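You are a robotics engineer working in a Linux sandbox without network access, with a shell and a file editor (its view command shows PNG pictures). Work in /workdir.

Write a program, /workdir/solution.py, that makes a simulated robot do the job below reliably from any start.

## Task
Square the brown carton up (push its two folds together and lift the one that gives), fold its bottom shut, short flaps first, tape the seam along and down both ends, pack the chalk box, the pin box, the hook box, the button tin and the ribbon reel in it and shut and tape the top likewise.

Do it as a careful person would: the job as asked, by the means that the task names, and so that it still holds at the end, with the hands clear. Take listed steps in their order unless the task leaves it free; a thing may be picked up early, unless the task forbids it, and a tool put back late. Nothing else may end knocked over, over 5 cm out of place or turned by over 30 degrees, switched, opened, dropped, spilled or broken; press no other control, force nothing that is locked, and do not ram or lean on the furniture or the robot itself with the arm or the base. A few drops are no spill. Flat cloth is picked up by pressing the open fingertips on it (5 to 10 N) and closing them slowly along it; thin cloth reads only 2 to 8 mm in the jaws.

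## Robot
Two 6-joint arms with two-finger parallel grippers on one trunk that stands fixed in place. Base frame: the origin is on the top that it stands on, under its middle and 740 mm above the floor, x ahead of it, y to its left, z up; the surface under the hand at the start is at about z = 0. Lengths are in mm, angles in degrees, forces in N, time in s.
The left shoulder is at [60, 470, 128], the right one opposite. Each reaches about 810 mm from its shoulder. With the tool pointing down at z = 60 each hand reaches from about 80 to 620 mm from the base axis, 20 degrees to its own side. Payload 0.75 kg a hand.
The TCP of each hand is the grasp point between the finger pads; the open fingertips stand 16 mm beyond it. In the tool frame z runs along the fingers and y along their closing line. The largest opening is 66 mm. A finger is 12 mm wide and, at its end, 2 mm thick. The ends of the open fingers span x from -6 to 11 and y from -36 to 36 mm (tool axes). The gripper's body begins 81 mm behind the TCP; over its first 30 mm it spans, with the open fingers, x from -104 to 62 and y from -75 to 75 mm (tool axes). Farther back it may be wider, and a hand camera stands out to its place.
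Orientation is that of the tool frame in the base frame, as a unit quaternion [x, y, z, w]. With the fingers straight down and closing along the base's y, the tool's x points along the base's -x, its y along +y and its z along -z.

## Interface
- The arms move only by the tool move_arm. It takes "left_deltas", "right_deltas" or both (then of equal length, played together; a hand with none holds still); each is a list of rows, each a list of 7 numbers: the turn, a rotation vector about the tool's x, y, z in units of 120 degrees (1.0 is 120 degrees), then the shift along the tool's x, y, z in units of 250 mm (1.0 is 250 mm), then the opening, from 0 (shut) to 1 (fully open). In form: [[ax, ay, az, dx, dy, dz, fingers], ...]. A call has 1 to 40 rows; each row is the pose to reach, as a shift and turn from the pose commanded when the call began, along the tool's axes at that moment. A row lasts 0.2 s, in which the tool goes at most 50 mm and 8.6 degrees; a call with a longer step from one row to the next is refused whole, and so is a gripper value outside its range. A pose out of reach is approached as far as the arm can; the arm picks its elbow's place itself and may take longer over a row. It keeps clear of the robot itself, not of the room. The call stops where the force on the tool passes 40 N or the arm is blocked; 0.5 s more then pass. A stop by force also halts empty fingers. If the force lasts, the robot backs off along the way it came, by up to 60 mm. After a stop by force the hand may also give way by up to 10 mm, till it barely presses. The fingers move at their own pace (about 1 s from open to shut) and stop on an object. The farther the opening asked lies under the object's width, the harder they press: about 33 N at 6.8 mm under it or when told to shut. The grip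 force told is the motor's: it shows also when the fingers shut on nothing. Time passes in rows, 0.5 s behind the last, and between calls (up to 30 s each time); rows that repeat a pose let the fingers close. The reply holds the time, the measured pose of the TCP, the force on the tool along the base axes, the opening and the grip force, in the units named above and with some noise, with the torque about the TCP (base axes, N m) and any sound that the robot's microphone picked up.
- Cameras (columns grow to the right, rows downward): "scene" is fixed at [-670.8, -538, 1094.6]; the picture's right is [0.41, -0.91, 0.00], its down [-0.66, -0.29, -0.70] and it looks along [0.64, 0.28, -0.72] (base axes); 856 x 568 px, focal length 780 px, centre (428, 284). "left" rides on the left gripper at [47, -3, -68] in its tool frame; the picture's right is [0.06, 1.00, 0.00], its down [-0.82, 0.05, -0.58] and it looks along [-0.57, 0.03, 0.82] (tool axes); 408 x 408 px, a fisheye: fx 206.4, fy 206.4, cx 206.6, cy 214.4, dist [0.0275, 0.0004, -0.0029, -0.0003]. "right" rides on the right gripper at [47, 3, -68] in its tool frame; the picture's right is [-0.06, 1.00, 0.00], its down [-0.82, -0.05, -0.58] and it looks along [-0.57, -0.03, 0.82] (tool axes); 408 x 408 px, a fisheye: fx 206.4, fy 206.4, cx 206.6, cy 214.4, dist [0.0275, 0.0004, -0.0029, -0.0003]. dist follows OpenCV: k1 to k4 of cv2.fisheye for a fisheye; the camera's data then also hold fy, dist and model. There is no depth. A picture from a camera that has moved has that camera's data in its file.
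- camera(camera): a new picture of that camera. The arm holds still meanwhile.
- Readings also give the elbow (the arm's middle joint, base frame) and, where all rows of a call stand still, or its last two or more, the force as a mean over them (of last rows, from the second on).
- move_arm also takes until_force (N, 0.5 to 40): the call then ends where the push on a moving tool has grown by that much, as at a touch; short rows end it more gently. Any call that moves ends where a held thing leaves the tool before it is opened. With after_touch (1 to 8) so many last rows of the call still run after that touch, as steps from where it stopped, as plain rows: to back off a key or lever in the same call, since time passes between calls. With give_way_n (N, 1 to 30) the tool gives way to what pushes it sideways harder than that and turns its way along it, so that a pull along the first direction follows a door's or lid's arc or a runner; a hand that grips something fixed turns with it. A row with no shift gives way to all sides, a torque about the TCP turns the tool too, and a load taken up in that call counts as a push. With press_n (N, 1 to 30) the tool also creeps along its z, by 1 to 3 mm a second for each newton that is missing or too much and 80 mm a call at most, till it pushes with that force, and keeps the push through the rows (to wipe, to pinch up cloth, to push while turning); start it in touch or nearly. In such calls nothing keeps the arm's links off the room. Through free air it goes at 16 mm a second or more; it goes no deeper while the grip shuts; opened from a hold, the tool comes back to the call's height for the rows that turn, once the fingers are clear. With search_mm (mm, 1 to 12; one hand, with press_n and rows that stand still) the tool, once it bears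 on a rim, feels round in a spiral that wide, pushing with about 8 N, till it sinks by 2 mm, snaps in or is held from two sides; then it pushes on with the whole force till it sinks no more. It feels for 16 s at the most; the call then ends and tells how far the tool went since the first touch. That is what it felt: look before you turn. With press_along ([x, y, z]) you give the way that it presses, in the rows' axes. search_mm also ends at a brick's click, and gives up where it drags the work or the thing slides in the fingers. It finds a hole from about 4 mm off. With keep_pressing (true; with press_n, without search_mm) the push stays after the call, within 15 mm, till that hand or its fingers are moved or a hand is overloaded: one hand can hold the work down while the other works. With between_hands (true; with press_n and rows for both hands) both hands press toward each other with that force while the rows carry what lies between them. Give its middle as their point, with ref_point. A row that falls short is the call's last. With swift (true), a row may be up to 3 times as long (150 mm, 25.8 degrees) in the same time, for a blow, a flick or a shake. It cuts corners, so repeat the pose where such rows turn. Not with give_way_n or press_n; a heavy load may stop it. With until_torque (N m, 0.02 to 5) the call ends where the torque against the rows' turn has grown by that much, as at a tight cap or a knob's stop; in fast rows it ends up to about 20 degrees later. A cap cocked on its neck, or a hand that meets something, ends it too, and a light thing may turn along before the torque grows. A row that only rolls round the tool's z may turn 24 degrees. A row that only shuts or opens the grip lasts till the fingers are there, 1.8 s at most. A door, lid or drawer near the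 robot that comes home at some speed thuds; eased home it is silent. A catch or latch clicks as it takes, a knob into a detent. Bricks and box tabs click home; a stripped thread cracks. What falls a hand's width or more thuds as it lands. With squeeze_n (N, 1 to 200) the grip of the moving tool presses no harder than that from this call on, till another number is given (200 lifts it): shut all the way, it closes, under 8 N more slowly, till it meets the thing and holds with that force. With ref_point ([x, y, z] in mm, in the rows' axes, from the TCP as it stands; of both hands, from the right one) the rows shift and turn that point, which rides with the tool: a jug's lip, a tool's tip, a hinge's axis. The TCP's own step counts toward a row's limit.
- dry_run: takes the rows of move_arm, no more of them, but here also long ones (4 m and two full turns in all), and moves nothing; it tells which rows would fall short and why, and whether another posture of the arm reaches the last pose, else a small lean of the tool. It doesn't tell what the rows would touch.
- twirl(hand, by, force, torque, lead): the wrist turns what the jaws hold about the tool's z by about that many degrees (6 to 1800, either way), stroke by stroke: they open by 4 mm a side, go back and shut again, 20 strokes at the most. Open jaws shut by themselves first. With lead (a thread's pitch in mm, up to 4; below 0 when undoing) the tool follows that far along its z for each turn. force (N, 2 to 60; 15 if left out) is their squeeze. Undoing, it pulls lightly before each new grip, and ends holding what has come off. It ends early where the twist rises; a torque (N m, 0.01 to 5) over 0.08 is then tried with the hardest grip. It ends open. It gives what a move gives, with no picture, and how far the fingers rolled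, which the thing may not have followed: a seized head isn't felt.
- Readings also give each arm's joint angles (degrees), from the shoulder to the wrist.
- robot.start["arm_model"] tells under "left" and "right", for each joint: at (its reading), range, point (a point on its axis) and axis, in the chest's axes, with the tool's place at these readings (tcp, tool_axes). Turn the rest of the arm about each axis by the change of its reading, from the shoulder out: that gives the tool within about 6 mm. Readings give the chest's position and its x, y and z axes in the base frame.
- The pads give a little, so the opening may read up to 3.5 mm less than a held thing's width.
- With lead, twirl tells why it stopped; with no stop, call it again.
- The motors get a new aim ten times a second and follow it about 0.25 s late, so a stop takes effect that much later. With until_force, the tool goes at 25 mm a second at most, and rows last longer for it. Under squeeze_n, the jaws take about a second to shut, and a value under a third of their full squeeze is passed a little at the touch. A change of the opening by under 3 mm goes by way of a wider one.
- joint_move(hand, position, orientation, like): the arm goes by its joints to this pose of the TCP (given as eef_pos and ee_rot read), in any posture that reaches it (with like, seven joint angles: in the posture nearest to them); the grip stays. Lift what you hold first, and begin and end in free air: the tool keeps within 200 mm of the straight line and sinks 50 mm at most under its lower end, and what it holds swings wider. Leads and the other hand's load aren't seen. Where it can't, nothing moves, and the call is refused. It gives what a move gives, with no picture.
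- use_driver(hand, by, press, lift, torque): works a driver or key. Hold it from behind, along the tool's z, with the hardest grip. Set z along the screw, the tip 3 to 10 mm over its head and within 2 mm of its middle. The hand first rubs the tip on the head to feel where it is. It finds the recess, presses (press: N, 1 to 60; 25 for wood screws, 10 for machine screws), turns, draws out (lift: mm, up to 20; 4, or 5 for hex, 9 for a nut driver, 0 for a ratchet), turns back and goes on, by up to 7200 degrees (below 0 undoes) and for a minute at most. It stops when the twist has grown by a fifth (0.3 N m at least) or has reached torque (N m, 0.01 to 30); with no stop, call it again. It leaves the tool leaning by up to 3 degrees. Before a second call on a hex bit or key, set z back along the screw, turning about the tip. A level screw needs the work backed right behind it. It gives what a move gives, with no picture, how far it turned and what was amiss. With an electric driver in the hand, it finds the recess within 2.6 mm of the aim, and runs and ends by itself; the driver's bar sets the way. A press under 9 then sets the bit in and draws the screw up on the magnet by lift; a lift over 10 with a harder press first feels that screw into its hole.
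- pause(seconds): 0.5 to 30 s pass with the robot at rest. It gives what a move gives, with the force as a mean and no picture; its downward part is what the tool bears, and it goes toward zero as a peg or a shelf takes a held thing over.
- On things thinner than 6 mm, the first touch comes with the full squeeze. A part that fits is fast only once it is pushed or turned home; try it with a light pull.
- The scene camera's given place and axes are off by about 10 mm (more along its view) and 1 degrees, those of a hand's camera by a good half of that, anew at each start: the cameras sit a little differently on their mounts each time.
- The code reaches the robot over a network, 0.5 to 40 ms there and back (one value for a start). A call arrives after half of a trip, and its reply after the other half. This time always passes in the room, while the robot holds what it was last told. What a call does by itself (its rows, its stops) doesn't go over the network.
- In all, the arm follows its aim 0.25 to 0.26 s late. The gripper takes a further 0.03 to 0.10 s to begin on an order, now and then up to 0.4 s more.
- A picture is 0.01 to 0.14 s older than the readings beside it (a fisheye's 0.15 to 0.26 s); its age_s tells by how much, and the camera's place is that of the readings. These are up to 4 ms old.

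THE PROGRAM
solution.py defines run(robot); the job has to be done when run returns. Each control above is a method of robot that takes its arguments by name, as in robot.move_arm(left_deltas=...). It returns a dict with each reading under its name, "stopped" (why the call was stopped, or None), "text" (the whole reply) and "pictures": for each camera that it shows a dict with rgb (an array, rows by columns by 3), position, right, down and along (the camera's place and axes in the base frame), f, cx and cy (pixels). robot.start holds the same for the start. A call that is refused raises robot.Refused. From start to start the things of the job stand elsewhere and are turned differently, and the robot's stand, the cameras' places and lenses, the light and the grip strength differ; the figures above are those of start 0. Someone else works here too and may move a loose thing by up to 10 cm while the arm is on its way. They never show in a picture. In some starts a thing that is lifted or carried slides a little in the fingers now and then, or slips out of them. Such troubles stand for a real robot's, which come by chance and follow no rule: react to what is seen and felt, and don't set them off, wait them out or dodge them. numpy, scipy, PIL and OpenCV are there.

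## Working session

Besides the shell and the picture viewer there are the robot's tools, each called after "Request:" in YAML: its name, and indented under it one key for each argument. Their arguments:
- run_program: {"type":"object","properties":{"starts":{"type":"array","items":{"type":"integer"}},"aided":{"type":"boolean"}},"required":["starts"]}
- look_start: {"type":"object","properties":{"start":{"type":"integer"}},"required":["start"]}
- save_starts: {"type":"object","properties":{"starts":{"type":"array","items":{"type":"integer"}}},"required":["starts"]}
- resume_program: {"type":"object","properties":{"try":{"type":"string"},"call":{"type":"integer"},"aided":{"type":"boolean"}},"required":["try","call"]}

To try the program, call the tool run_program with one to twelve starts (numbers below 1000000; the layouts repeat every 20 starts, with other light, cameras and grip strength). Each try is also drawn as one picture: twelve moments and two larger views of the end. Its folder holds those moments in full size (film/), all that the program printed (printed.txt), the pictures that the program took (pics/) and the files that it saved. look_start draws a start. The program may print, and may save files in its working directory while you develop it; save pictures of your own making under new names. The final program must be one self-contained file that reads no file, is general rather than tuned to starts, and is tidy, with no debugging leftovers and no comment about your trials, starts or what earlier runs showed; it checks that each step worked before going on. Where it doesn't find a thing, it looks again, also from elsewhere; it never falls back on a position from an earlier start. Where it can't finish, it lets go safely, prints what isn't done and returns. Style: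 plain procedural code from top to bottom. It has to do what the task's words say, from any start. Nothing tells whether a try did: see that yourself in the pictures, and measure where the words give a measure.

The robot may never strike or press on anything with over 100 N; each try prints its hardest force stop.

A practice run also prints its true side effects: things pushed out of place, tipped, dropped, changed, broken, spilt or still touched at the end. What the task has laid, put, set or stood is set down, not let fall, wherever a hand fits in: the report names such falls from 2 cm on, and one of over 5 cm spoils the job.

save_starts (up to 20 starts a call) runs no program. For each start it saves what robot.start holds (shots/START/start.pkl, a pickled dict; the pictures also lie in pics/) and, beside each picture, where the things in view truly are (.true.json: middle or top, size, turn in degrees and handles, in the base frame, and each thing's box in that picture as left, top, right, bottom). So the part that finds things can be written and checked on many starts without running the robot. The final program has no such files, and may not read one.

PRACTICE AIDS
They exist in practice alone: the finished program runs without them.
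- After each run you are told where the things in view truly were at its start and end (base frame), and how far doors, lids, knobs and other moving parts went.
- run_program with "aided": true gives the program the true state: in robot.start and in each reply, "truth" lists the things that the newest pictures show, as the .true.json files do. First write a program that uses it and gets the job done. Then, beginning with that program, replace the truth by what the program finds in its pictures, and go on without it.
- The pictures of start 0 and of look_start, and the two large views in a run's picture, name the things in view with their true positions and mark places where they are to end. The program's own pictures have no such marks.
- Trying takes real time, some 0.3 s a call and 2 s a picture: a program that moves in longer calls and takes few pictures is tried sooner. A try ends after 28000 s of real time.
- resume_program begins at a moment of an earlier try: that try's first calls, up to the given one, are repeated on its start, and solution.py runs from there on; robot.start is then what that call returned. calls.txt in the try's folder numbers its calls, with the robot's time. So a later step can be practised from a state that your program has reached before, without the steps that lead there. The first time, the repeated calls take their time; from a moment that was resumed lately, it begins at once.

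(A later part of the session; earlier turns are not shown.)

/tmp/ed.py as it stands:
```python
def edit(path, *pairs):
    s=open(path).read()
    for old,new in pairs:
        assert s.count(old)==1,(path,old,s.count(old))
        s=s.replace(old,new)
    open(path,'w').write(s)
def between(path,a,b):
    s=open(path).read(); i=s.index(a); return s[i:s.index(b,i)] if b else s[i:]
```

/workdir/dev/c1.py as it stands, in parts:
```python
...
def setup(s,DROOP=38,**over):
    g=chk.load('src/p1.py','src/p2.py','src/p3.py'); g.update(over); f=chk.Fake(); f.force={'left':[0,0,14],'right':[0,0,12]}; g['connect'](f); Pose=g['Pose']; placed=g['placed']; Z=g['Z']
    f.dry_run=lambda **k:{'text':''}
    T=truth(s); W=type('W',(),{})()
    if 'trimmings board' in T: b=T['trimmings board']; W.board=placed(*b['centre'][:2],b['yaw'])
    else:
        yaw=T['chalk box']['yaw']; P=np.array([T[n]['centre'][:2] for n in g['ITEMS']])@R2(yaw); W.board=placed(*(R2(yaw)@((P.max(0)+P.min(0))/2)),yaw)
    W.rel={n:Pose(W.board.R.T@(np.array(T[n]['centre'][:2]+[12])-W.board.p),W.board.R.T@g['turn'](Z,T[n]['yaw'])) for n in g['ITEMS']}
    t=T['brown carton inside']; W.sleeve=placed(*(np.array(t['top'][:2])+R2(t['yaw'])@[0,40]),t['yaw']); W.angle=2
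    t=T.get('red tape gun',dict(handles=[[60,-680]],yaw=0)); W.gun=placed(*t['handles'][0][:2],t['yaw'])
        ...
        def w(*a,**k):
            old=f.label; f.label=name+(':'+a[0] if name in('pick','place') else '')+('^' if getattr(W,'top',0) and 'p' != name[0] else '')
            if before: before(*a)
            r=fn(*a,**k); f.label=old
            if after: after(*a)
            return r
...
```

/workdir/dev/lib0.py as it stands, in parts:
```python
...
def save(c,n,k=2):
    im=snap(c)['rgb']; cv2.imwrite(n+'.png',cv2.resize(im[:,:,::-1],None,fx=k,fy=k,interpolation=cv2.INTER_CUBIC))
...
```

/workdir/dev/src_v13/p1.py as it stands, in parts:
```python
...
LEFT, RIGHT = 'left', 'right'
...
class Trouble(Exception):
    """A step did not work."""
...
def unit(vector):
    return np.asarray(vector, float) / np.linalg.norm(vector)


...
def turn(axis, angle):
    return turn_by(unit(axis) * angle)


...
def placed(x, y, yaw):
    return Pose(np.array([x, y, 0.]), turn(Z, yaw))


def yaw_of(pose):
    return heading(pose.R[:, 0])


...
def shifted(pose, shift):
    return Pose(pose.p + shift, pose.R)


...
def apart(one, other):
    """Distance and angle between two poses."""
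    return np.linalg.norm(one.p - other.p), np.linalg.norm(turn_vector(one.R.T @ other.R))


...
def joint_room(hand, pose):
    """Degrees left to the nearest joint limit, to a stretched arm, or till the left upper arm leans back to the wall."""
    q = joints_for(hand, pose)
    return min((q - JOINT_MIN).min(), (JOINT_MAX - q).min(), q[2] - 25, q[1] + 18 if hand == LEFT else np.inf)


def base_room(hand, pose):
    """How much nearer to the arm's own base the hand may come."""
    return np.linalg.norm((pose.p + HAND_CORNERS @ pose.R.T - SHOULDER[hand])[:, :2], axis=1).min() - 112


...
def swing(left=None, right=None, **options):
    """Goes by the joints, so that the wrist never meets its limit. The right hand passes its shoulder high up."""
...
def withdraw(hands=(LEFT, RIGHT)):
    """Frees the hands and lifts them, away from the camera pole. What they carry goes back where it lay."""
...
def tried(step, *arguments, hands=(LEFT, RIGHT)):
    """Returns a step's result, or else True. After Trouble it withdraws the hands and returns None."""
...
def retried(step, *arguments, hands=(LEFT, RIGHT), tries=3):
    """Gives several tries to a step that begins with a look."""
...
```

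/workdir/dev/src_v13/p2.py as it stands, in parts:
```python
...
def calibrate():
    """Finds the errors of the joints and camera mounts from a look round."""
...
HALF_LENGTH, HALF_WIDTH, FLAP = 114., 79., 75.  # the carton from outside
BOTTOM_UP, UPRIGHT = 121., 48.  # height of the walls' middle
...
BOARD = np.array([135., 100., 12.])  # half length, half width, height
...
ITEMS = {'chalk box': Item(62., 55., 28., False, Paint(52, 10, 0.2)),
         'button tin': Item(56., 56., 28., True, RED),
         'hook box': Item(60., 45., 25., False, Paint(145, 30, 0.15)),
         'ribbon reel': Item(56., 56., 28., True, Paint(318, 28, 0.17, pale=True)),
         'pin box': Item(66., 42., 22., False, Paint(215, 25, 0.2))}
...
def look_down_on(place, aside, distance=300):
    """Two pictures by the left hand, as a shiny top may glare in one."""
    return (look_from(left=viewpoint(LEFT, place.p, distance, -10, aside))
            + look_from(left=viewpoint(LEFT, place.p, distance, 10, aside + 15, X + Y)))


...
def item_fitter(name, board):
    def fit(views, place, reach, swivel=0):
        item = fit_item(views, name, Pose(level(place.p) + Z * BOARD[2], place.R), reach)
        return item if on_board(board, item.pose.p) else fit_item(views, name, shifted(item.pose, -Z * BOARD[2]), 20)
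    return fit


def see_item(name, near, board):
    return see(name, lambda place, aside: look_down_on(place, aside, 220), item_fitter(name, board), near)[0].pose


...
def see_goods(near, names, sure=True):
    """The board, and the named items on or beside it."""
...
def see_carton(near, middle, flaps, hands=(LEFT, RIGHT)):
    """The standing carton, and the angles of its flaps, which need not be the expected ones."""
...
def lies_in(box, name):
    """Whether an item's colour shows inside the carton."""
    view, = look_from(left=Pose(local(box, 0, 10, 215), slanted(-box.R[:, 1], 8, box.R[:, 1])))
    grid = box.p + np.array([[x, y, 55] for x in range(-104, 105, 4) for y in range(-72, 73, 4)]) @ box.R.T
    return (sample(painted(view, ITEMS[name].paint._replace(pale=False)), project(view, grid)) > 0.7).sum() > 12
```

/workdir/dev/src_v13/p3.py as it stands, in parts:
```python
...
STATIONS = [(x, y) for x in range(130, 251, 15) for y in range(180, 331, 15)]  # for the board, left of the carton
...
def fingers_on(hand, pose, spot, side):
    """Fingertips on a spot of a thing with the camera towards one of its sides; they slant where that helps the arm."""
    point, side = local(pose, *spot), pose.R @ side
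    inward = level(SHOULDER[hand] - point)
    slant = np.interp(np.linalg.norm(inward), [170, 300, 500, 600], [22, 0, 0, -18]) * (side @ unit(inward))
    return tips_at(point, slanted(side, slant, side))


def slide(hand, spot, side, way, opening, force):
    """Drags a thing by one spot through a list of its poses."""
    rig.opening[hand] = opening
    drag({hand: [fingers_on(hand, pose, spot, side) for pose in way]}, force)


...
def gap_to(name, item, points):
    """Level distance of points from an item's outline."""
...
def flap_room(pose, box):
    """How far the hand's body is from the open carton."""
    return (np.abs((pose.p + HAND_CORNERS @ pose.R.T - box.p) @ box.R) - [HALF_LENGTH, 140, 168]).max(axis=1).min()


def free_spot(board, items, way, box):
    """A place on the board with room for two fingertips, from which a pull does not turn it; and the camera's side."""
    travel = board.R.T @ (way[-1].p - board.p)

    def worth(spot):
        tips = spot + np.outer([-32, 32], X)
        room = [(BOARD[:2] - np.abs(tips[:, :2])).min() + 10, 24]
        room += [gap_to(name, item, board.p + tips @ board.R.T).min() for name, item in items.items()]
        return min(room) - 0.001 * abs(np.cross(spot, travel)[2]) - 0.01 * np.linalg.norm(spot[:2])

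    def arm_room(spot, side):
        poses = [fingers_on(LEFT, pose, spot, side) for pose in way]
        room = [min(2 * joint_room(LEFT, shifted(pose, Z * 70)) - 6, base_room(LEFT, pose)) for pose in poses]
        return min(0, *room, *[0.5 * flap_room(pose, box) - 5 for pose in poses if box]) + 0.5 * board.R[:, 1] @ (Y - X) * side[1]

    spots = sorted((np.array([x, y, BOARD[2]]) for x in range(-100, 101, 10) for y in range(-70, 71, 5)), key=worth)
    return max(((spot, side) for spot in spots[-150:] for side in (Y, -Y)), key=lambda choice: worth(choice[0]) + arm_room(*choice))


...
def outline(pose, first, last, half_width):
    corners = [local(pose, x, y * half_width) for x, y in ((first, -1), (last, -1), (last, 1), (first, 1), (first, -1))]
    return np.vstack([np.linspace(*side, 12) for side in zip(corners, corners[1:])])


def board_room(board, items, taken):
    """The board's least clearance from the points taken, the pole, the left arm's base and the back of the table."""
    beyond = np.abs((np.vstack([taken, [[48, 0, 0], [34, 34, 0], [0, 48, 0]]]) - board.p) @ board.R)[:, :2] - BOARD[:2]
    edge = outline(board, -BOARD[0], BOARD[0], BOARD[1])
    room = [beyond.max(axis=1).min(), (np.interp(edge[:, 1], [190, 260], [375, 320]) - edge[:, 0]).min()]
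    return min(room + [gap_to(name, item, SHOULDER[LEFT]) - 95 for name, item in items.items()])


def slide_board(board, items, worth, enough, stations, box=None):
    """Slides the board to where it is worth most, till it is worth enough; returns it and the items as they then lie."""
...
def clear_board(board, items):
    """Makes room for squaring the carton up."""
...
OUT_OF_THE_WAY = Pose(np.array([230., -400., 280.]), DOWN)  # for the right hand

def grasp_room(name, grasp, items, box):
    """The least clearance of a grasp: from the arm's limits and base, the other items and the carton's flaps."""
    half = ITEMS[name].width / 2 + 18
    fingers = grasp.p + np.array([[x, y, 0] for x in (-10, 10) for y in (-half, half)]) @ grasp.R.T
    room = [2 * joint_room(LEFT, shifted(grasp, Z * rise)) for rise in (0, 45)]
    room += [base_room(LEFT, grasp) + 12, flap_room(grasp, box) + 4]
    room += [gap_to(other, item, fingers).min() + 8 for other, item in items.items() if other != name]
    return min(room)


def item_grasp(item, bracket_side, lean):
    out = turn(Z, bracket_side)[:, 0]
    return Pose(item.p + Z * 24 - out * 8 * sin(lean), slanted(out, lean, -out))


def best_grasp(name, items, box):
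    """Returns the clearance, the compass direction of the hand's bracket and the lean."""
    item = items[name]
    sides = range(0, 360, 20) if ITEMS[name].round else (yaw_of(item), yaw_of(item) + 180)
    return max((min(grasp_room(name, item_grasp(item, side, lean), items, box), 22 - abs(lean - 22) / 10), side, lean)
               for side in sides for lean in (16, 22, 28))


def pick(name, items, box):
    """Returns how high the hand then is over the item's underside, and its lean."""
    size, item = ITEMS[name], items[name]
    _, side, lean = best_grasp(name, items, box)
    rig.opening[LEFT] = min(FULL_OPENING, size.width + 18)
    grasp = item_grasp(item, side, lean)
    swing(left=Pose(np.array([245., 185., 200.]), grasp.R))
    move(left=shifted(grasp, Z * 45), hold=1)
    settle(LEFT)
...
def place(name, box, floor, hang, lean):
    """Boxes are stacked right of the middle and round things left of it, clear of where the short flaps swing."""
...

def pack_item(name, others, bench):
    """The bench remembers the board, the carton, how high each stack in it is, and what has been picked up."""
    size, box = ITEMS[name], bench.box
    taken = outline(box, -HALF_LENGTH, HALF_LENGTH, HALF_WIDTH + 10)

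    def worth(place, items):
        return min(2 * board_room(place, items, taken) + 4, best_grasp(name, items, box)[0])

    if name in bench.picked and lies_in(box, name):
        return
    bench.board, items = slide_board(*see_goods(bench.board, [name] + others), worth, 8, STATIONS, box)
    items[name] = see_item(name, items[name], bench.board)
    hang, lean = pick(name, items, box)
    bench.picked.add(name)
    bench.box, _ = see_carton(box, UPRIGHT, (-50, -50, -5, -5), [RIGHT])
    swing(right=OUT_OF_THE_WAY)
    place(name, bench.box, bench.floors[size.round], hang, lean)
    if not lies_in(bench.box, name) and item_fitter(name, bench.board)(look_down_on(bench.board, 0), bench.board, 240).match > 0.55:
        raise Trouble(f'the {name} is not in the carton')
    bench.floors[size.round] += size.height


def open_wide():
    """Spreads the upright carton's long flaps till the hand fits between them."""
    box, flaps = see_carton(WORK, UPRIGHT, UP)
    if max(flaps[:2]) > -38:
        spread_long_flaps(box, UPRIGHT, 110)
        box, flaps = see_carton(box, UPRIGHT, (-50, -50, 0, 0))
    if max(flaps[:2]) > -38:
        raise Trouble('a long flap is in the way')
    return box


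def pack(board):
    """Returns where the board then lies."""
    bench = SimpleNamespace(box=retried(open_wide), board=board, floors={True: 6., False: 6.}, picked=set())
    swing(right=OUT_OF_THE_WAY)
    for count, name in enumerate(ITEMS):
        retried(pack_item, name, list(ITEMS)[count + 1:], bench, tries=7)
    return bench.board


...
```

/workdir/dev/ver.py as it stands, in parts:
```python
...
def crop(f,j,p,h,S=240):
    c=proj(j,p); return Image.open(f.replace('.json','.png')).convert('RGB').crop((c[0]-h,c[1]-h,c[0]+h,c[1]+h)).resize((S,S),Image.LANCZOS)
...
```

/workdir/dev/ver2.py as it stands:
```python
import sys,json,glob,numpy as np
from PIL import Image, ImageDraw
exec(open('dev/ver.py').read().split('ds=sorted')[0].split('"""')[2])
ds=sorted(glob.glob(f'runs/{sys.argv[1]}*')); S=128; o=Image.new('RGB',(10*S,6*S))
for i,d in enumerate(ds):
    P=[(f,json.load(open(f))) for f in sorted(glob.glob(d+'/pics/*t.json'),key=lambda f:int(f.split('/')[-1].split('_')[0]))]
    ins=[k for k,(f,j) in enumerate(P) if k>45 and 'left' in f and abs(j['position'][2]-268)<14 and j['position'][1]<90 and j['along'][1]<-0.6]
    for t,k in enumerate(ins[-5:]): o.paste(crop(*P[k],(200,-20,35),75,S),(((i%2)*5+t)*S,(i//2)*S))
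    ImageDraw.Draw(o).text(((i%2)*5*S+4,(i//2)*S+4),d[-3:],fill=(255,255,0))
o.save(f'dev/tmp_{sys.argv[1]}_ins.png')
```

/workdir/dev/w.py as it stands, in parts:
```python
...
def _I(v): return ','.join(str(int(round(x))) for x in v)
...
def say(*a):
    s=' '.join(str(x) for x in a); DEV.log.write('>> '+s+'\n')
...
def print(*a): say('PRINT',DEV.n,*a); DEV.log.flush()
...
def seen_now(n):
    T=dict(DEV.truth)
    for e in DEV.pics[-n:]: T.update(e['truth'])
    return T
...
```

View /workdir/dev/tmp_223a.png

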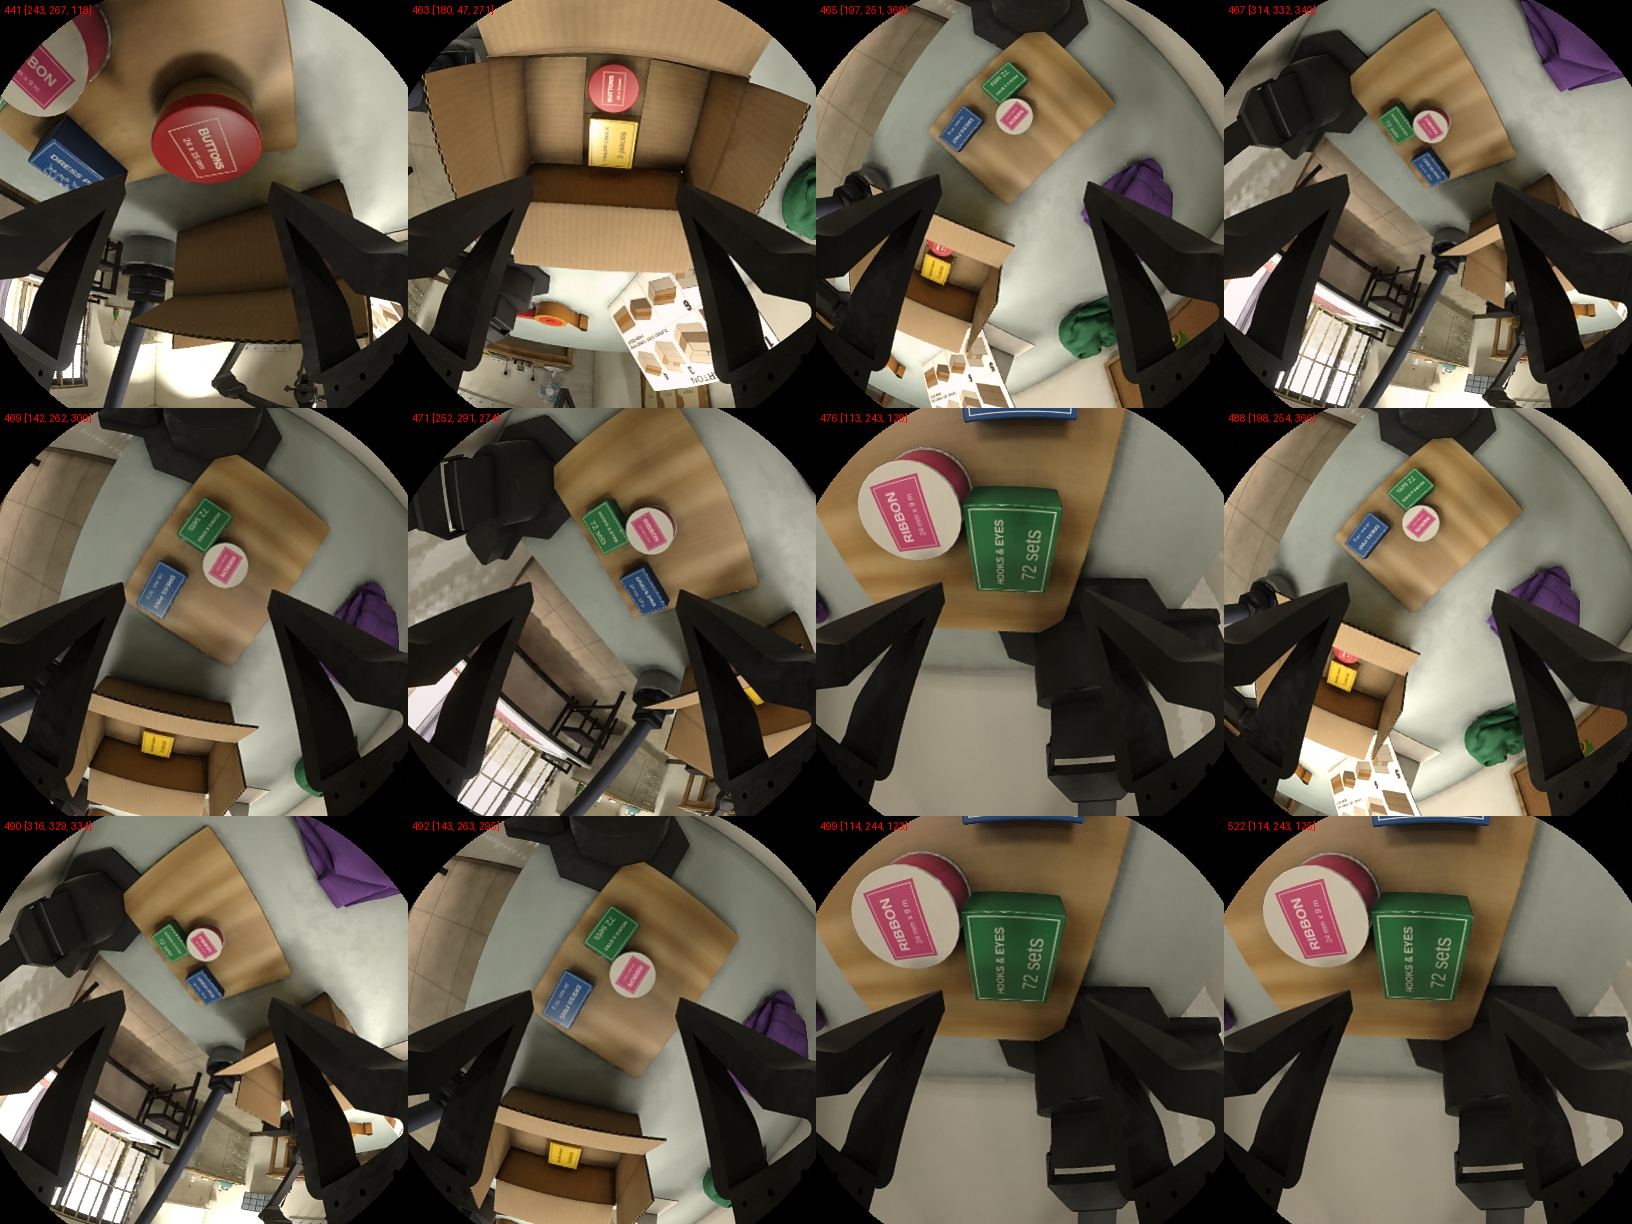

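```bash
cd /workdir; export OMP_NUM_THREADS=1; cat > dev/fix14.py <<'E'
import sys; sys.path.insert(0,'/workdir/dev')
from ed import edit,between
P='src/p3.py'
edit(P,
('''def free_spot(board, items, way, box):
''','''def drag_room(way, spot, side, box):
    """By how much the left arm lacks room to drag a thing by a spot; 0 if it has enough."""
    poses = [fingers_on(LEFT, pose, spot, side) for pose in way]
    room = [min(2 * joint_room(LEFT, shifted(pose, Z * 70)) - 6, base_room(LEFT, pose)) for pose in poses]
    return min(0, *room, *[0.5 * flap_room(pose, box) - 5 for pose in poses if box])


def free_spot(board, items, way, box):
'''),
(between(P,'    def arm_room(spot, side):','    spots = sorted('),'''    def arm_room(spot, side):
        return drag_room(way, spot, side, box) + 0.5 * board.R[:, 1] @ (Y - X) * side[1]

'''),
(between(P,'def grasp_room(name','def item_grasp('),'''def finger_room(name, grasp, items):
    """How far the other items are from the open fingers."""
    half = ITEMS[name].width / 2 + 18
    fingers = grasp.p + np.array([[x, y, 0] for x in (-10, 5, 20) for y in (-half, half)]) @ grasp.R.T
    return min([30] + [gap_to(other, item, fingers).min() for other, item in items.items() if other != name])


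def grasp_room(name, grasp, items, box):
    """The least clearance of a grasp: from the arm's limits and base, the other items and the carton's flaps."""
    room = [2 * joint_room(LEFT, shifted(grasp, Z * rise)) for rise in (0, 45)]
    return min(*room, base_room(LEFT, grasp) + 12, flap_room(grasp, box) + 4, finger_room(name, grasp, items) + 8)


'''),
(between(P,'def best_grasp(name','def pick(name'),'''def bracket_sides(name, item):
    return range(0, 360, 20) if ITEMS[name].round else (yaw_of(item), yaw_of(item) + 180)


def best_grasp(name, items, box):
    """Returns the clearance, the compass direction of the hand's bracket and the lean."""
    item = items[name]
    return max((min(grasp_room(name, item_grasp(item, side, lean), items, box), 22 - abs(lean - 22) / 10), side, lean)
               for side in bracket_sides(name, item) for lean in (16, 22, 28))


def freest(items):
    """The first item that has room for the fingers, or else the one that has most."""
    def room(name):
        return max(finger_room(name, item_grasp(items[name], side, 22), items) for side in bracket_sides(name, items[name]))

    return max(items, key=lambda name: min(room(name), 10))


def pull_clear(name, items, board, box):
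    """Drags an item by its top away from its neighbours."""
    size, item = ITEMS[name], items[name]
    top = Z * size.height

    def worth(choice):
        goal, side = choice
        rim = outline(goal, -size.length / 2, size.length / 2, size.width / 2)
        room = [gap_to(other, items[other], rim).min() for other in items if other != name]
        room += list(BOARD[:2] - np.abs((goal.p - board.p) @ board.R)[:2])
        return min(28, *room) + drag_room([item, goal], top, side, box) - apart(goal, item)[0] / 20

    goals = [shifted(item, turn(Z, angle)[:, 0] * far) for angle in range(0, 360, 20) for far in (30, 50)]
    goal, side = max(((goal, side) for goal in goals for side in (X, Y, -X, -Y)), key=worth)
    slide(LEFT, top, side, [item, goal], 24, 9)


'''),
(between(P,'def pack_item(name','def open_wide('),'''def pack_next(bench):
    """Returns the item that it has packed.

    The bench remembers the board, the carton, how high each stack in it is, what is waiting and what was last picked up."""
    box = bench.box
    taken = outline(box, -HALF_LENGTH, HALF_LENGTH, HALF_WIDTH + 10)

    def worth(place, goods):
        return min(2 * board_room(place, goods, taken) + 4, best_grasp(name, goods, box)[0])

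    if bench.picked in bench.waiting and lies_in(box, bench.picked):
        return bench.picked
    board, items = see_goods(bench.board, bench.waiting)
    name = freest(items)
    bench.board, items = slide_board(board, items, worth, 8, STATIONS, box)
    items[name] = see_item(name, items[name], bench.board)
    if finger_room(name, item_grasp(items[name], *best_grasp(name, items, box)[1:]), items) < 2:
        pull_clear(name, items, bench.board, box)
        raise Trouble(f'the {name} lay too close to another item')
    hang, lean = pick(name, items, box)
    bench.picked, size = name, ITEMS[name]
    bench.box, _ = see_carton(box, UPRIGHT, (-50, -50, -5, -5), [RIGHT])
    swing(right=OUT_OF_THE_WAY)
    place(name, bench.box, bench.floors[size.round], hang, lean)
    if not lies_in(bench.box, name) and item_fitter(name, bench.board)(look_down_on(bench.board, 0), bench.board, 240).match > 0.55:
        raise Trouble(f'the {name} is not in the carton')
    bench.floors[size.round] += size.height
    return name


'''),
("floors={True: 6., False: 6.}, picked=set())","floors={True: 6., False: 6.}, waiting=list(ITEMS), picked=None)"),
('''    for count, name in enumerate(ITEMS):
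        retried(pack_item, name, list(ITEMS)[count + 1:], bench, tries=7)
''','''    while bench.waiting:
        bench.waiting.remove(retried(pack_next, bench, tries=7))
'''))
E
python3 dev/fix14.py
cat > dev/wm3.py <<'E'
import sys; sys.path.insert(0,'/workdir/dev')
import c1,numpy as np
g,f,W=c1.setup(3); placed,sh,Z=g['placed'],g['shifted'],g['Z']
it={'hook box':sh(placed(129,313,-99),Z*12),'ribbon reel':sh(placed(176,278,-95),Z*12),'pin box':sh(placed(115,214,-95),Z*12)}; box=placed(204,-18,13)
print(g['freest'](it),[(n,np.round(g['best_grasp'](n,it,box)),round(g['finger_room'](n,g['item_grasp'](it[n],*g['best_grasp'](n,it,box)[1:]),it),1)) for n in it])
g['slide']=lambda h,t,s,w,*a:print('pull',s,w[1].p-w[0].p); g['pull_clear']('hook box',it,placed(177,295,-98),box)
for s in (0,3,10,14):
    g,f,W=c1.setup(s); items={n:g['chained'](W.board,r) for n,r in W.rel.items()}; out=[]
    while items:
        n=g['freest'](items); r=[g['finger_room'](n,g['item_grasp'](items[n],sd,l),items) for sd in g['bracket_sides'](n,items[n]) for l in (16,28)]
        out.append(f'{n} {min(r):.0f}..{max(r):.0f}'); del items[n]
    print(s,out)
E
python3 dev/wm3.py; python3 dev/c1.py 3 53 | tail -1
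cat > dev/t14.py <<'E'
def trial():
    calibrate()
    home, items = see_goods(placed(240, 100, 0), ITEMS, sure=False)
    board = clear_board(home, items)
    board, items = see_goods(board, ITEMS)
    box = placed(204, -18, 13)
    taken = outline(box, -HALF_LENGTH, HALF_LENGTH, HALF_WIDTH + 10)
    def show(tag, items):
        T = seen_now(2); say(tag, [(n[:3], _I(T[n]['centre']), round(T[n]['yaw'])) for n in list(ITEMS) + ['trimmings board'] if n in T])
    def ready(name, board, items):
        return slide_board(board, items, lambda p, g: min(2 * board_room(p, g, taken) + 4, best_grasp(name, g, box)[0]), 8, STATIONS, box)
    name = 'hook box'
    board, items = ready(name, board, items); show('before', items)
    item = items[name]; top = Z * 25
    way = [item, shifted(item, unit(items['ribbon reel'].p - item.p) * 46)]
    slide(LEFT, top, max((X, Y, -X, -Y), key=lambda s: drag_room(way, top, s, box)), way, 24, 9)
    for _ in range(3):
        board, items = see_goods(board, ITEMS); show('now', items)
        board, items = ready(name, board, items)
        items[name] = see_item(name, items[name], board)
        room = finger_room(name, item_grasp(items[name], *best_grasp(name, items, box)[1:]), items)
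        say('room', room, 'freest', freest({n: items[n] for n in list(ITEMS)[2:]}))
        if room >= 2: break
        tried(pull_clear, name, items, board, box)
    say('pick', tried(pick, name, items, box)); withdraw()
E
dev/mk.sh dev/t14.py
```

```text
ribbon reel [('hook box', array([-7., 81., 28.]), np.float64(-15.2)), ('ribbon reel', array([ 22., 180.,  22.]), np.float64(16.0)), ('pin box', array([14., 85., 16.]), 30)]
pull [1. 0. 0.] [-28.2 -10.3   0. ]
0 ['chalk box 30..30', 'button tin 14..30', 'hook box 30..30', 'ribbon reel 30..30', 'pin box 30..30']
3 ['chalk box 30..30', 'button tin 14..30', 'hook box 30..30', 'ribbon reel 30..30', 'pin box 30..30']
10 ['chalk box 30..30', 'button tin 13..30', 'hook box 30..30', 'ribbon reel 30..30', 'pin box 30..30']
14 ['chalk box 30..30', 'button tin 14..30', 'hook box 30..30', 'ribbon reel 30..30', 'pin box 30..30']
597 1168.5 4
built
```

Request:
run_program:
  starts: [3,10,15,14]
  aided: true

```text
start 3: the program ran to its end; ended at 193 s after 132 calls; force stops 0; side effects: pk goods was pushed out of place; picture: runs/080_start3/film.png
truly, at the start (base frame, mm): chalk box middle [256.0, 81.0, 26.0], turned -102.0 degrees; brown carton inside top [78.0, -288.0, 79.0], turned -83.0 degrees; pin box middle [133.0, -83.0, 23.0], turned -95.0 degrees; hook box middle [148.0, 16.0, 25.0], turned -99.0 degrees; button tin middle [229.0, -103.0, 26.0], turned -98.0 degrees; ribbon reel middle [245.0, -12.0, 26.0], turned -108.0 degrees; purple shorts middle [464.0, 284.0, 22.0]; carton leaflet middle [456.0, -359.0, 133.0], turned -93.0 degrees; brown carton back top flap middle [219.0, -422.0, 11.0], turned to 0.0 degrees (shut 90.0, open 0.0); brown carton back wall middle [135.0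, -432.0, 11.0], turned to 178.0 degrees (shut 90.0, open 0.0); red tape gun middle [144.0, -651.0, 29.0], turned 13.0 degrees; brown carton front top flap middle [201.0, -273.0, 2.0], turned to 0.0 degrees (shut 90.0, open 0.0); brown carton left top flap middle [193.0, -238.0, 8.0], turned to 0.0 degrees (shut 90.0, open 0.0); brown carton back bottom flap middle [52.0, -442.0, 11.0], turned to 0.0 degrees (shut 90.0, open 0.0); brown carton left wall middle [113.0, -248.0, 8.0], turned to 2.0 degrees (shut 90.0, open 0.0)
truly, at the end (base frame, mm): chalk box middle [234.0, 379.0, 26.0], turned -101.0 degrees; brown carton inside top [78.0, -288.0, 79.0], turned -83.0 degrees; pin box middle [113.0, 213.0, 23.0], turned -94.0 degrees; hook box middle [138.0, 309.0, 25.0], turned -98.0 degrees; button tin middle [210.0, 194.0, 26.0], turned -97.0 degrees; ribbon reel middle [224.0, 285.0, 26.0], turned -107.0 degrees; trimmings board middle [174.0, 294.0, 6.0], turned -97.0 degrees; carton leaflet middle [456.0, -359.0, 133.0], turned -93.0 degrees; purple shorts middle [464.0, 284.0, 22.0]; brown carton back top flap middle [219.0, -422.0, 11.0], turned to 0.0 degrees (shut 90.0, open 0.0); brown carton front top flap middle [201.0, -273.0, 2.0], turned to 0.0 degrees (shut 90.0, open 0.0); brown carton left top flap middle [193.0, -238.0, 8.0], turned to 0.0 degrees (shut 90.0, open 0.0)
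truly, parts that move: brown carton back top flap turns from 90 (shut) to 0 (open) degrees: 0 at the start, 0 to 0 on the way, 0 at the end; brown carton back wall turns from 90 (shut) to 0 (open) degrees: 178 at the start, 178 to 178 on the way, 178 at the end; brown carton front top flap turns from 90 (shut) to 0 (open) degrees: 0 at the start, 0 to 0 on the way, 0 at the end; brown carton left top flap turns from 90 (shut) to 0 (open) degrees: 0 at the start, 0 to 0 on the way, 0 at the end; brown carton back bottom flap turns from 90 (shut) to 0 (open) degrees: 0 at the start, 0 to 0 on the way, 0 at the end; brown carton left wall turns from 90 (shut) to 0 (open) degrees: 2 at the start, 2 to 2 on the way, 2 at the end; brown carton left bottom flap turns from 90 (shut) to 0 (open) degrees: 0 at the start, 0 to 0 on the way, 0 at the end; brown carton front bottom flap turns from 90 (shut) to 0 (open) degrees: 0 at the start, 0 to 0 on the way, 0 at the end

start 10: the program ran to its end; ended at 194 s after 132 calls; force stops 0; side effects: pk goods was pushed out of place; picture: runs/080_start10/film.png
truly, at the start (base frame, mm): brown carton middle [204.0, -327.0, 2.0], turned -112.0 degrees; chalk box middle [300.0, -51.0, 26.0], turned 168.0 degrees; brown carton inside top [167.0, -312.0, 79.0], turned -112.0 degrees; pin box middle [137.0, 73.0, 23.0], turned 175.0 degrees; hook box middle [235.0, 58.0, 25.0], turned 171.0 degrees; button tin middle [116.0, -23.0, 26.0], turned 171.0 degrees; ribbon reel middle [206.0, -39.0, 26.0], turned 161.0 degrees; purple shorts middle [464.0, 284.0, 22.0]; carton leaflet middle [475.0, -375.0, 133.0], turned -85.0 degrees; brown carton left top flap middle [291.0, -324.0, 8.0], turned to 0.0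 degrees (shut 90.0, open 0.0); brown carton front top flap middle [281.0, -358.0, 2.0], turned to 0.0 degrees (shut 90.0, open 0.0); brown carton left wall middle [217.0, -294.0, 8.0], turned to 2.0 degrees (shut 90.0, open 0.0); brown carton back top flap middle [225.0, -497.0, 11.0], turned to 0.0 degrees (shut 90.0, open 0.0); brown carton back wall middle [147.0, -466.0, 11.0], turned to 178.0 degrees (shut 90.0, open 0.0); brown carton left bottom flap middle [143.0, -264.0, 8.0], turned to 0.0 degrees (shut 90.0, open 0.0); brown carton front bottom flap middle [126.0, -296.0, 2.0], turned to 0.0 degrees (shut 90.0, open 0.0)
truly, at the end (base frame, mm): brown carton middle [204.0, -327.0, 2.0], turned -112.0 degrees; chalk box middle [198.0, 188.0, 26.0], turned 161.0 degrees; brown carton inside top [167.0, -312.0, 79.0], turned -112.0 degrees; pin box middle [49.0, 330.0, 23.0], turned 168.0 degrees; hook box middle [183.0, 278.0, 25.0], turned 164.0 degrees; button tin middle [18.0, 236.0, 26.0], turned 165.0 degrees; ribbon reel middle [106.0, 210.0, 26.0], turned 155.0 degrees; trimmings board middle [121.0, 259.0, 6.0], turned 165.0 degrees; purple shorts middle [464.0, 284.0, 22.0]; carton leaflet middle [475.0, -375.0, 133.0], turned -85.0 degrees; brown carton left top flap middle [291.0, -324.0, 8.0], turned to 0.0 degrees (shut 90.0, open 0.0); brown carton front top flap middle [281.0, -358.0, 2.0], turned to 0.0 degrees (shut 90.0, open 0.0); brown carton left wall middle [217.0, -294.0, 8.0], turned to 2.0 degrees (shut 90.0, open 0.0)
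truly, parts that move: brown carton left top flap turns from 90 (shut) to 0 (open) degrees: 0 at the start, 0 to 0 on the way, 0 at the end; brown carton front top flap turns from 90 (shut) to 0 (open) degrees: 0 at the start, 0 to 0 on the way, 0 at the end; brown carton left wall turns from 90 (shut) to 0 (open) degrees: 2 at the start, 2 to 2 on the way, 2 at the end; brown carton back top flap turns from 90 (shut) to 0 (open) degrees: 0 at the start, 0 to 0 on the way, 0 at the end; brown carton back wall turns from 90 (shut) to 0 (open) degrees: 178 at the start, 178 to 178 on the way, 178 at the end; brown carton left bottom flap turns from 90 (shut) to 0 (open) degrees: 0 at the start, 0 to 0 on the way, 0 at the end; brown carton front bottom flap turns from 90 (shut) to 0 (open) degrees: 0 at the start, 0 to 0 on the way, 0 at the end

start 15: the program ran to its end; ended at 181 s after 128 calls; force stops 0; side effects: pk goods was pushed out of place; picture: runs/080_start15/film.png
truly, at the start (base frame, mm): chalk box middle [115.0, -52.0, 26.0], turned 87.0 degrees; brown carton inside top [22.0, -232.0, 79.0], turned -99.0 degrees; pin box middle [212.0, 129.0, 23.0], turned 94.0 degrees; hook box middle [212.0, 29.0, 25.0], turned 90.0 degrees; button tin middle [114.0, 134.0, 26.0], turned 90.0 degrees; ribbon reel middle [112.0, 42.0, 26.0], turned 80.0 degrees; purple shorts middle [414.0, 334.0, 22.0]; carton leaflet middle [436.0, -271.0, 133.0], turned -81.0 degrees; thread stand base middle [475.0, -295.0, 638.0], turned -90.0 degrees; brown carton back top flap middle [120.0, -400.0, 11.0], turned to 0.0 degrees (shut 90.0, open 0.0); brown carton front top flap middle [144.0, -252.0, 2.0], turned to 0.0 degrees (shut 90.0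, open 0.0); brown carton left top flap middle [145.0, -217.0, 8.0], turned to 0.0 degrees (shut 90.0, open 0.0); brown carton back wall middle [37.0, -387.0, 11.0], turned to 178.0 degrees (shut 90.0, open 0.0); brown carton left wall middle [67.0, -204.0, 8.0], turned to 2.0 degrees (shut 90.0, open 0.0); red tape gun middle [131.0, -652.0, 29.0], turned 21.0 degrees
truly, at the end (base frame, mm): chalk box middle [153.0, 188.0, 26.0], turned 87.0 degrees; brown carton inside top [22.0, -232.0, 79.0], turned -99.0 degrees; pin box middle [250.0, 369.0, 23.0], turned 94.0 degrees; hook box middle [242.0, 203.0, 25.0], turned 90.0 degrees; button tin middle [155.0, 367.0, 26.0], turned 96.0 degrees; ribbon reel middle [151.0, 282.0, 26.0], turned 80.0 degrees; thread stand base middle [475.0, -295.0, 638.0], turned -90.0 degrees; trimmings board middle [201.0, 281.0, 6.0], turned 90.0 degrees; carton leaflet middle [436.0, -271.0, 133.0], turned -81.0 degrees; purple shorts middle [414.0, 334.0, 22.0]
truly, parts that move: brown carton back top flap turns from 90 (shut) to 0 (open) degrees: 0 at the start, 0 to 0 on the way, 0 at the end; brown carton front top flap turns from 90 (shut) to 0 (open) degrees: 0 at the start, 0 to 0 on the way, 0 at the end; brown carton left top flap turns from 90 (shut) to 0 (open) degrees: 0 at the start, 0 to 0 on the way, 0 at the end; brown carton back wall turns from 90 (shut) to 0 (open) degrees: 178 at the start, 178 to 178 on the way, 178 at the end; brown carton left wall turns from 90 (shut) to 0 (open) degrees: 2 at the start, 2 to 2 on the way, 2 at the end; brown carton left bottom flap turns from 90 (shut) to 0 (open) degrees: 0 at the start, 0 to 0 on the way, 0 at the end; brown carton front bottom flap turns from 90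 (shut) to 0 (open) degrees: 0 at the start, 0 to 0 on the way, 0 at the end

start 14: the program ran to its end; ended at 203 s after 131 calls; force stops 0; side effects: pk goods was pushed out of place; picture: runs/080_start14/film.png
truly, at the start (base frame, mm): brown carton middle [151.0, -281.0, 2.0], turned -82.0 degrees; chalk box middle [163.0, 37.0, 26.0], turned 12.0 degrees; brown carton inside top [111.0, -287.0, 79.0], turned -82.0 degrees; pin box middle [362.0, -9.0, 23.0], turned 19.0 degrees; hook box middle [266.0, -36.0, 25.0], turned 15.0 degrees; button tin middle [342.0, 87.0, 26.0], turned 16.0 degrees; ribbon reel middle [252.0, 64.0, 26.0], turned 6.0 degrees; trimmings board middle [264.0, 16.0, 6.0], turned 16.0 degrees; carton leaflet middle [458.0, -360.0, 133.0], turned -95.0 degrees; brown carton left top flap middle [225.0, -235.0, 8.0], turned to 0.0 degrees (shut 90.0, open 0.0); brown carton back top flap middle [254.0, -418.0, 11.0], turned to 0.0 degrees (shut 90.0, open 0.0); brown carton front top flap middle [234.0, -269.0, 2.0], turned to 0.0 degrees (shut 90.0, open 0.0); brown carton left wall middle [146.0, -246.0, 8.0], turned to 2.0 degrees (shut 90.0, open 0.0); brown carton back wall middle [171.0, -429.0, 11.0], turned to 178.0 degrees (shut 90.0, open 0.0); purple shorts middle [464.0, 284.0, 22.0]; green t-shirt middle [633.0, 4.0, 29.0]
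truly, at the end (base frame, mm): brown carton middle [151.0, -281.0, 2.0], turned -82.0 degrees; chalk box middle [36.0, 294.0, 26.0], turned 2.0 degrees; brown carton inside top [111.0, -287.0, 79.0], turned -82.0 degrees; pin box middle [225.0, 214.0, 23.0], turned 9.0 degrees; hook box middle [131.0, 233.0, 25.0], turned 6.0 degrees; ribbon reel middle [127.0, 308.0, 26.0], turned -4.0 degrees; trimmings board middle [132.0, 256.0, 6.0], turned 6.0 degrees; carton leaflet middle [458.0, -360.0, 133.0], turned -95.0 degrees; purple shorts middle [464.0, 284.0, 22.0]; brown carton back top flap middle [254.0, -418.0, 11.0], turned to 0.0 degrees (shut 90.0, open 0.0); brown carton front top flap middle [234.0, -269.0, 2.0], turned to 0.0 degrees (shut 90.0, open 0.0); brown carton left top flap middle [225.0, -235.0, 8.0], turned to 0.0 degrees (shut 90.0, open 0.0)
truly, parts that move: brown carton left top flap turns from 90 (shut) to 0 (open) degrees: 0 at the start, 0 to 0 on the way, 0 at the end; brown carton back top flap turns from 90 (shut) to 0 (open) degrees: 0 at the start, 0 to 0 on the way, 0 at the end; brown carton front top flap turns from 90 (shut) to 0 (open) degrees: 0 at the start, 0 to 0 on the way, 0 at the end; brown carton left wall turns from 90 (shut) to 0 (open) degrees: 2 at the start, 2 to 2 on the way, 2 at the end; brown carton back wall turns from 90 (shut) to 0 (open) degrees: 178 at the start, 178 to 178 on the way, 178 at the end; brown carton left bottom flap turns from 90 (shut) to 0 (open) degrees: 0 at the start, 0 to 0 on the way, 0 at the end; brown carton front bottom flap turns from 90 (shut) to 0 (open) degrees: 0 at the start, 0 to 0 on the way, 0 at the end
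```

```bash
cd /workdir; cp dev/final_v13.py solution.py; for s in 3 10 15 14; do echo == $s; grep -E '>> (before|now|room|pick|PRINT|CRASH|!)' runs/080_start$s/log.txt | sed "s/[()']//g; s/>> //" | cut -c1-190; done
```

```text
== 3
before [cha, 234,379,26, -101, but, 210,194,26, -97, hoo, 126,312,25, -98, rib, 224,285,26, -107, pin, 113,213,23, -94, tri, 174,294,6, -97]
now [cha, 234,379,26, -101, but, 210,194,26, -97, hoo, 170,297,25, -98, rib, 224,285,26, -107, pin, 113,213,23, -94, tri, 174,294,6, -97]
room -14.10571196112348 freest ribbon reel
now [cha, 234,379,26, -101, but, 210,194,26, -97, hoo, 139,309,25, -98, rib, 224,285,26, -107, pin, 113,213,23, -94, tri, 174,294,6, -97]
room 18.036910901422743 freest hook box
pick np.float6421.882814655485888, 28
!122 withdraw None left hand out of reach, approached as far as the arm can: row 6 row 6: joint 5 at its end 1 is at the shoulder; short by 14.0 mm and 0.0 degrees
== 10
before [cha, 200,195,26, 162, but, 20,241,26, 166, hoo, 147,310,25, 165, rib, 109,217,26, 156, pin, 50,335,23, 169, tri, 123,265,6, 166]
!70 slide/drag None the left upper arm leant on something, up to 31 N
!71 slide/drag None the left upper arm leant on something, up to 36 N // hardest press of base, trunk or arm so far: 36 N
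now [cha, 200,195,26, 162, but, 20,241,26, 166, hoo, 133,266,25, 166, rib, 109,216,26, 156, pin, 50,335,23, 169, tri, 123,265,6, 166]
room -13.767551151274132 freest ribbon reel
now [cha, 201,195,26, 162, but, 20,241,26, 166, hoo, 182,286,25, 165, rib, 109,216,26, 156, pin, 50,335,23, 169, tri, 123,265,6, 166]
room 12.838365457711348 freest hook box
pick np.float6419.33474321082963, 22
== 15
before [cha, 153,188,26, 87, but, 155,368,26, 96, hoo, 250,269,25, 90, rib, 150,282,26, 80, pin, 250,369,23, 94, tri, 200,281,6, 90]
now [cha, 153,188,26, 87, but, 155,368,26, 96, hoo, 202,277,25, 89, rib, 150,282,26, 80, pin, 250,369,23, 94, tri, 200,281,6, 90]
room -17.923074742603227 freest ribbon reel
now [cha, 153,188,26, 87, but, 155,367,26, 96, hoo, 231,269,25, 89, rib, 151,282,26, 80, pin, 250,369,23, 94, tri, 201,281,6, 90]
room 13.77217415114223 freest hook box
!118 pick:hook stopped in row 6 left hand: the held thing left the tool; the commanded pose is now the measured one heard: thud
PRINT 118 Setback: a thing has slipped from the left hand.
pick None
== 14
before [cha, 34,304,26, 2, but, 219,322,26, 6, hoo, 123,214,25, 5, rib, 127,315,26, -4, pin, 223,224,23, 9, tri, 130,265,6, 6]
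now [cha, 34,304,26, 2, but, 219,322,26, 6, hoo, 125,261,25, 5, rib, 127,315,26, -4, pin, 223,224,23, 9, tri, 130,265,6, 6]
room -14.521973576213668 freest ribbon reel
now [cha, 36,294,26, 2, but, 221,312,26, 6, hoo, 131,233,25, 5, rib, 129,305,26, -4, pin, 225,214,23, 9, tri, 132,256,6, 6]
room 3.669088681337307 freest ribbon reel
pick np.float6420.347157120417066, 28
```

```bash
cd /workdir; export OMP_NUM_THREADS=1; cmp solution.py runs/079_start220/solution.py && echo "solution.py = file of run 079"; python3 dev/ver.py 079; python3 dev/ver2.py 079; python3 - <<'E'
import glob
from PIL import Image, ImageDraw
ds=sorted(glob.glob('runs/079_start*')); o=Image.new('RGB',(4*480,3*360))
for i,d in enumerate(ds):
    im=Image.open(sorted(glob.glob(d+'/film/*.png'))[-1]).convert('RGB'); w,h=im.size
    im=im.crop((int(w*.25),int(h*.12),int(w*.85),int(h*.8))).resize((480,360),Image.LANCZOS); ImageDraw.Draw(im).text((4,4),d[-3:],fill=(255,0,0)); o.paste(im,((i%4)*480,(i//4)*360))
o.save('dev/tmp_079_end.png')
E
grep -c . runs/079_start*/printed.txt | tr '\n' ' '
```

```text
solution.py = file of run 079
runs/079_start220/printed.txt:1 runs/079_start221/printed.txt:0 runs/079_start222/printed.txt:0 runs/079_start223/printed.txt:7 runs/079_start224/printed.txt:0 runs/079_start226/printed.txt:0 runs/079_start228/printed.txt:0 runs/079_start229/printed.txt:0 runs/079_start230/printed.txt:0 runs/079_start231/printed.txt:0 runs/079_start235/printed.txt:0 runs/079_start250/printed.txt:0 
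```

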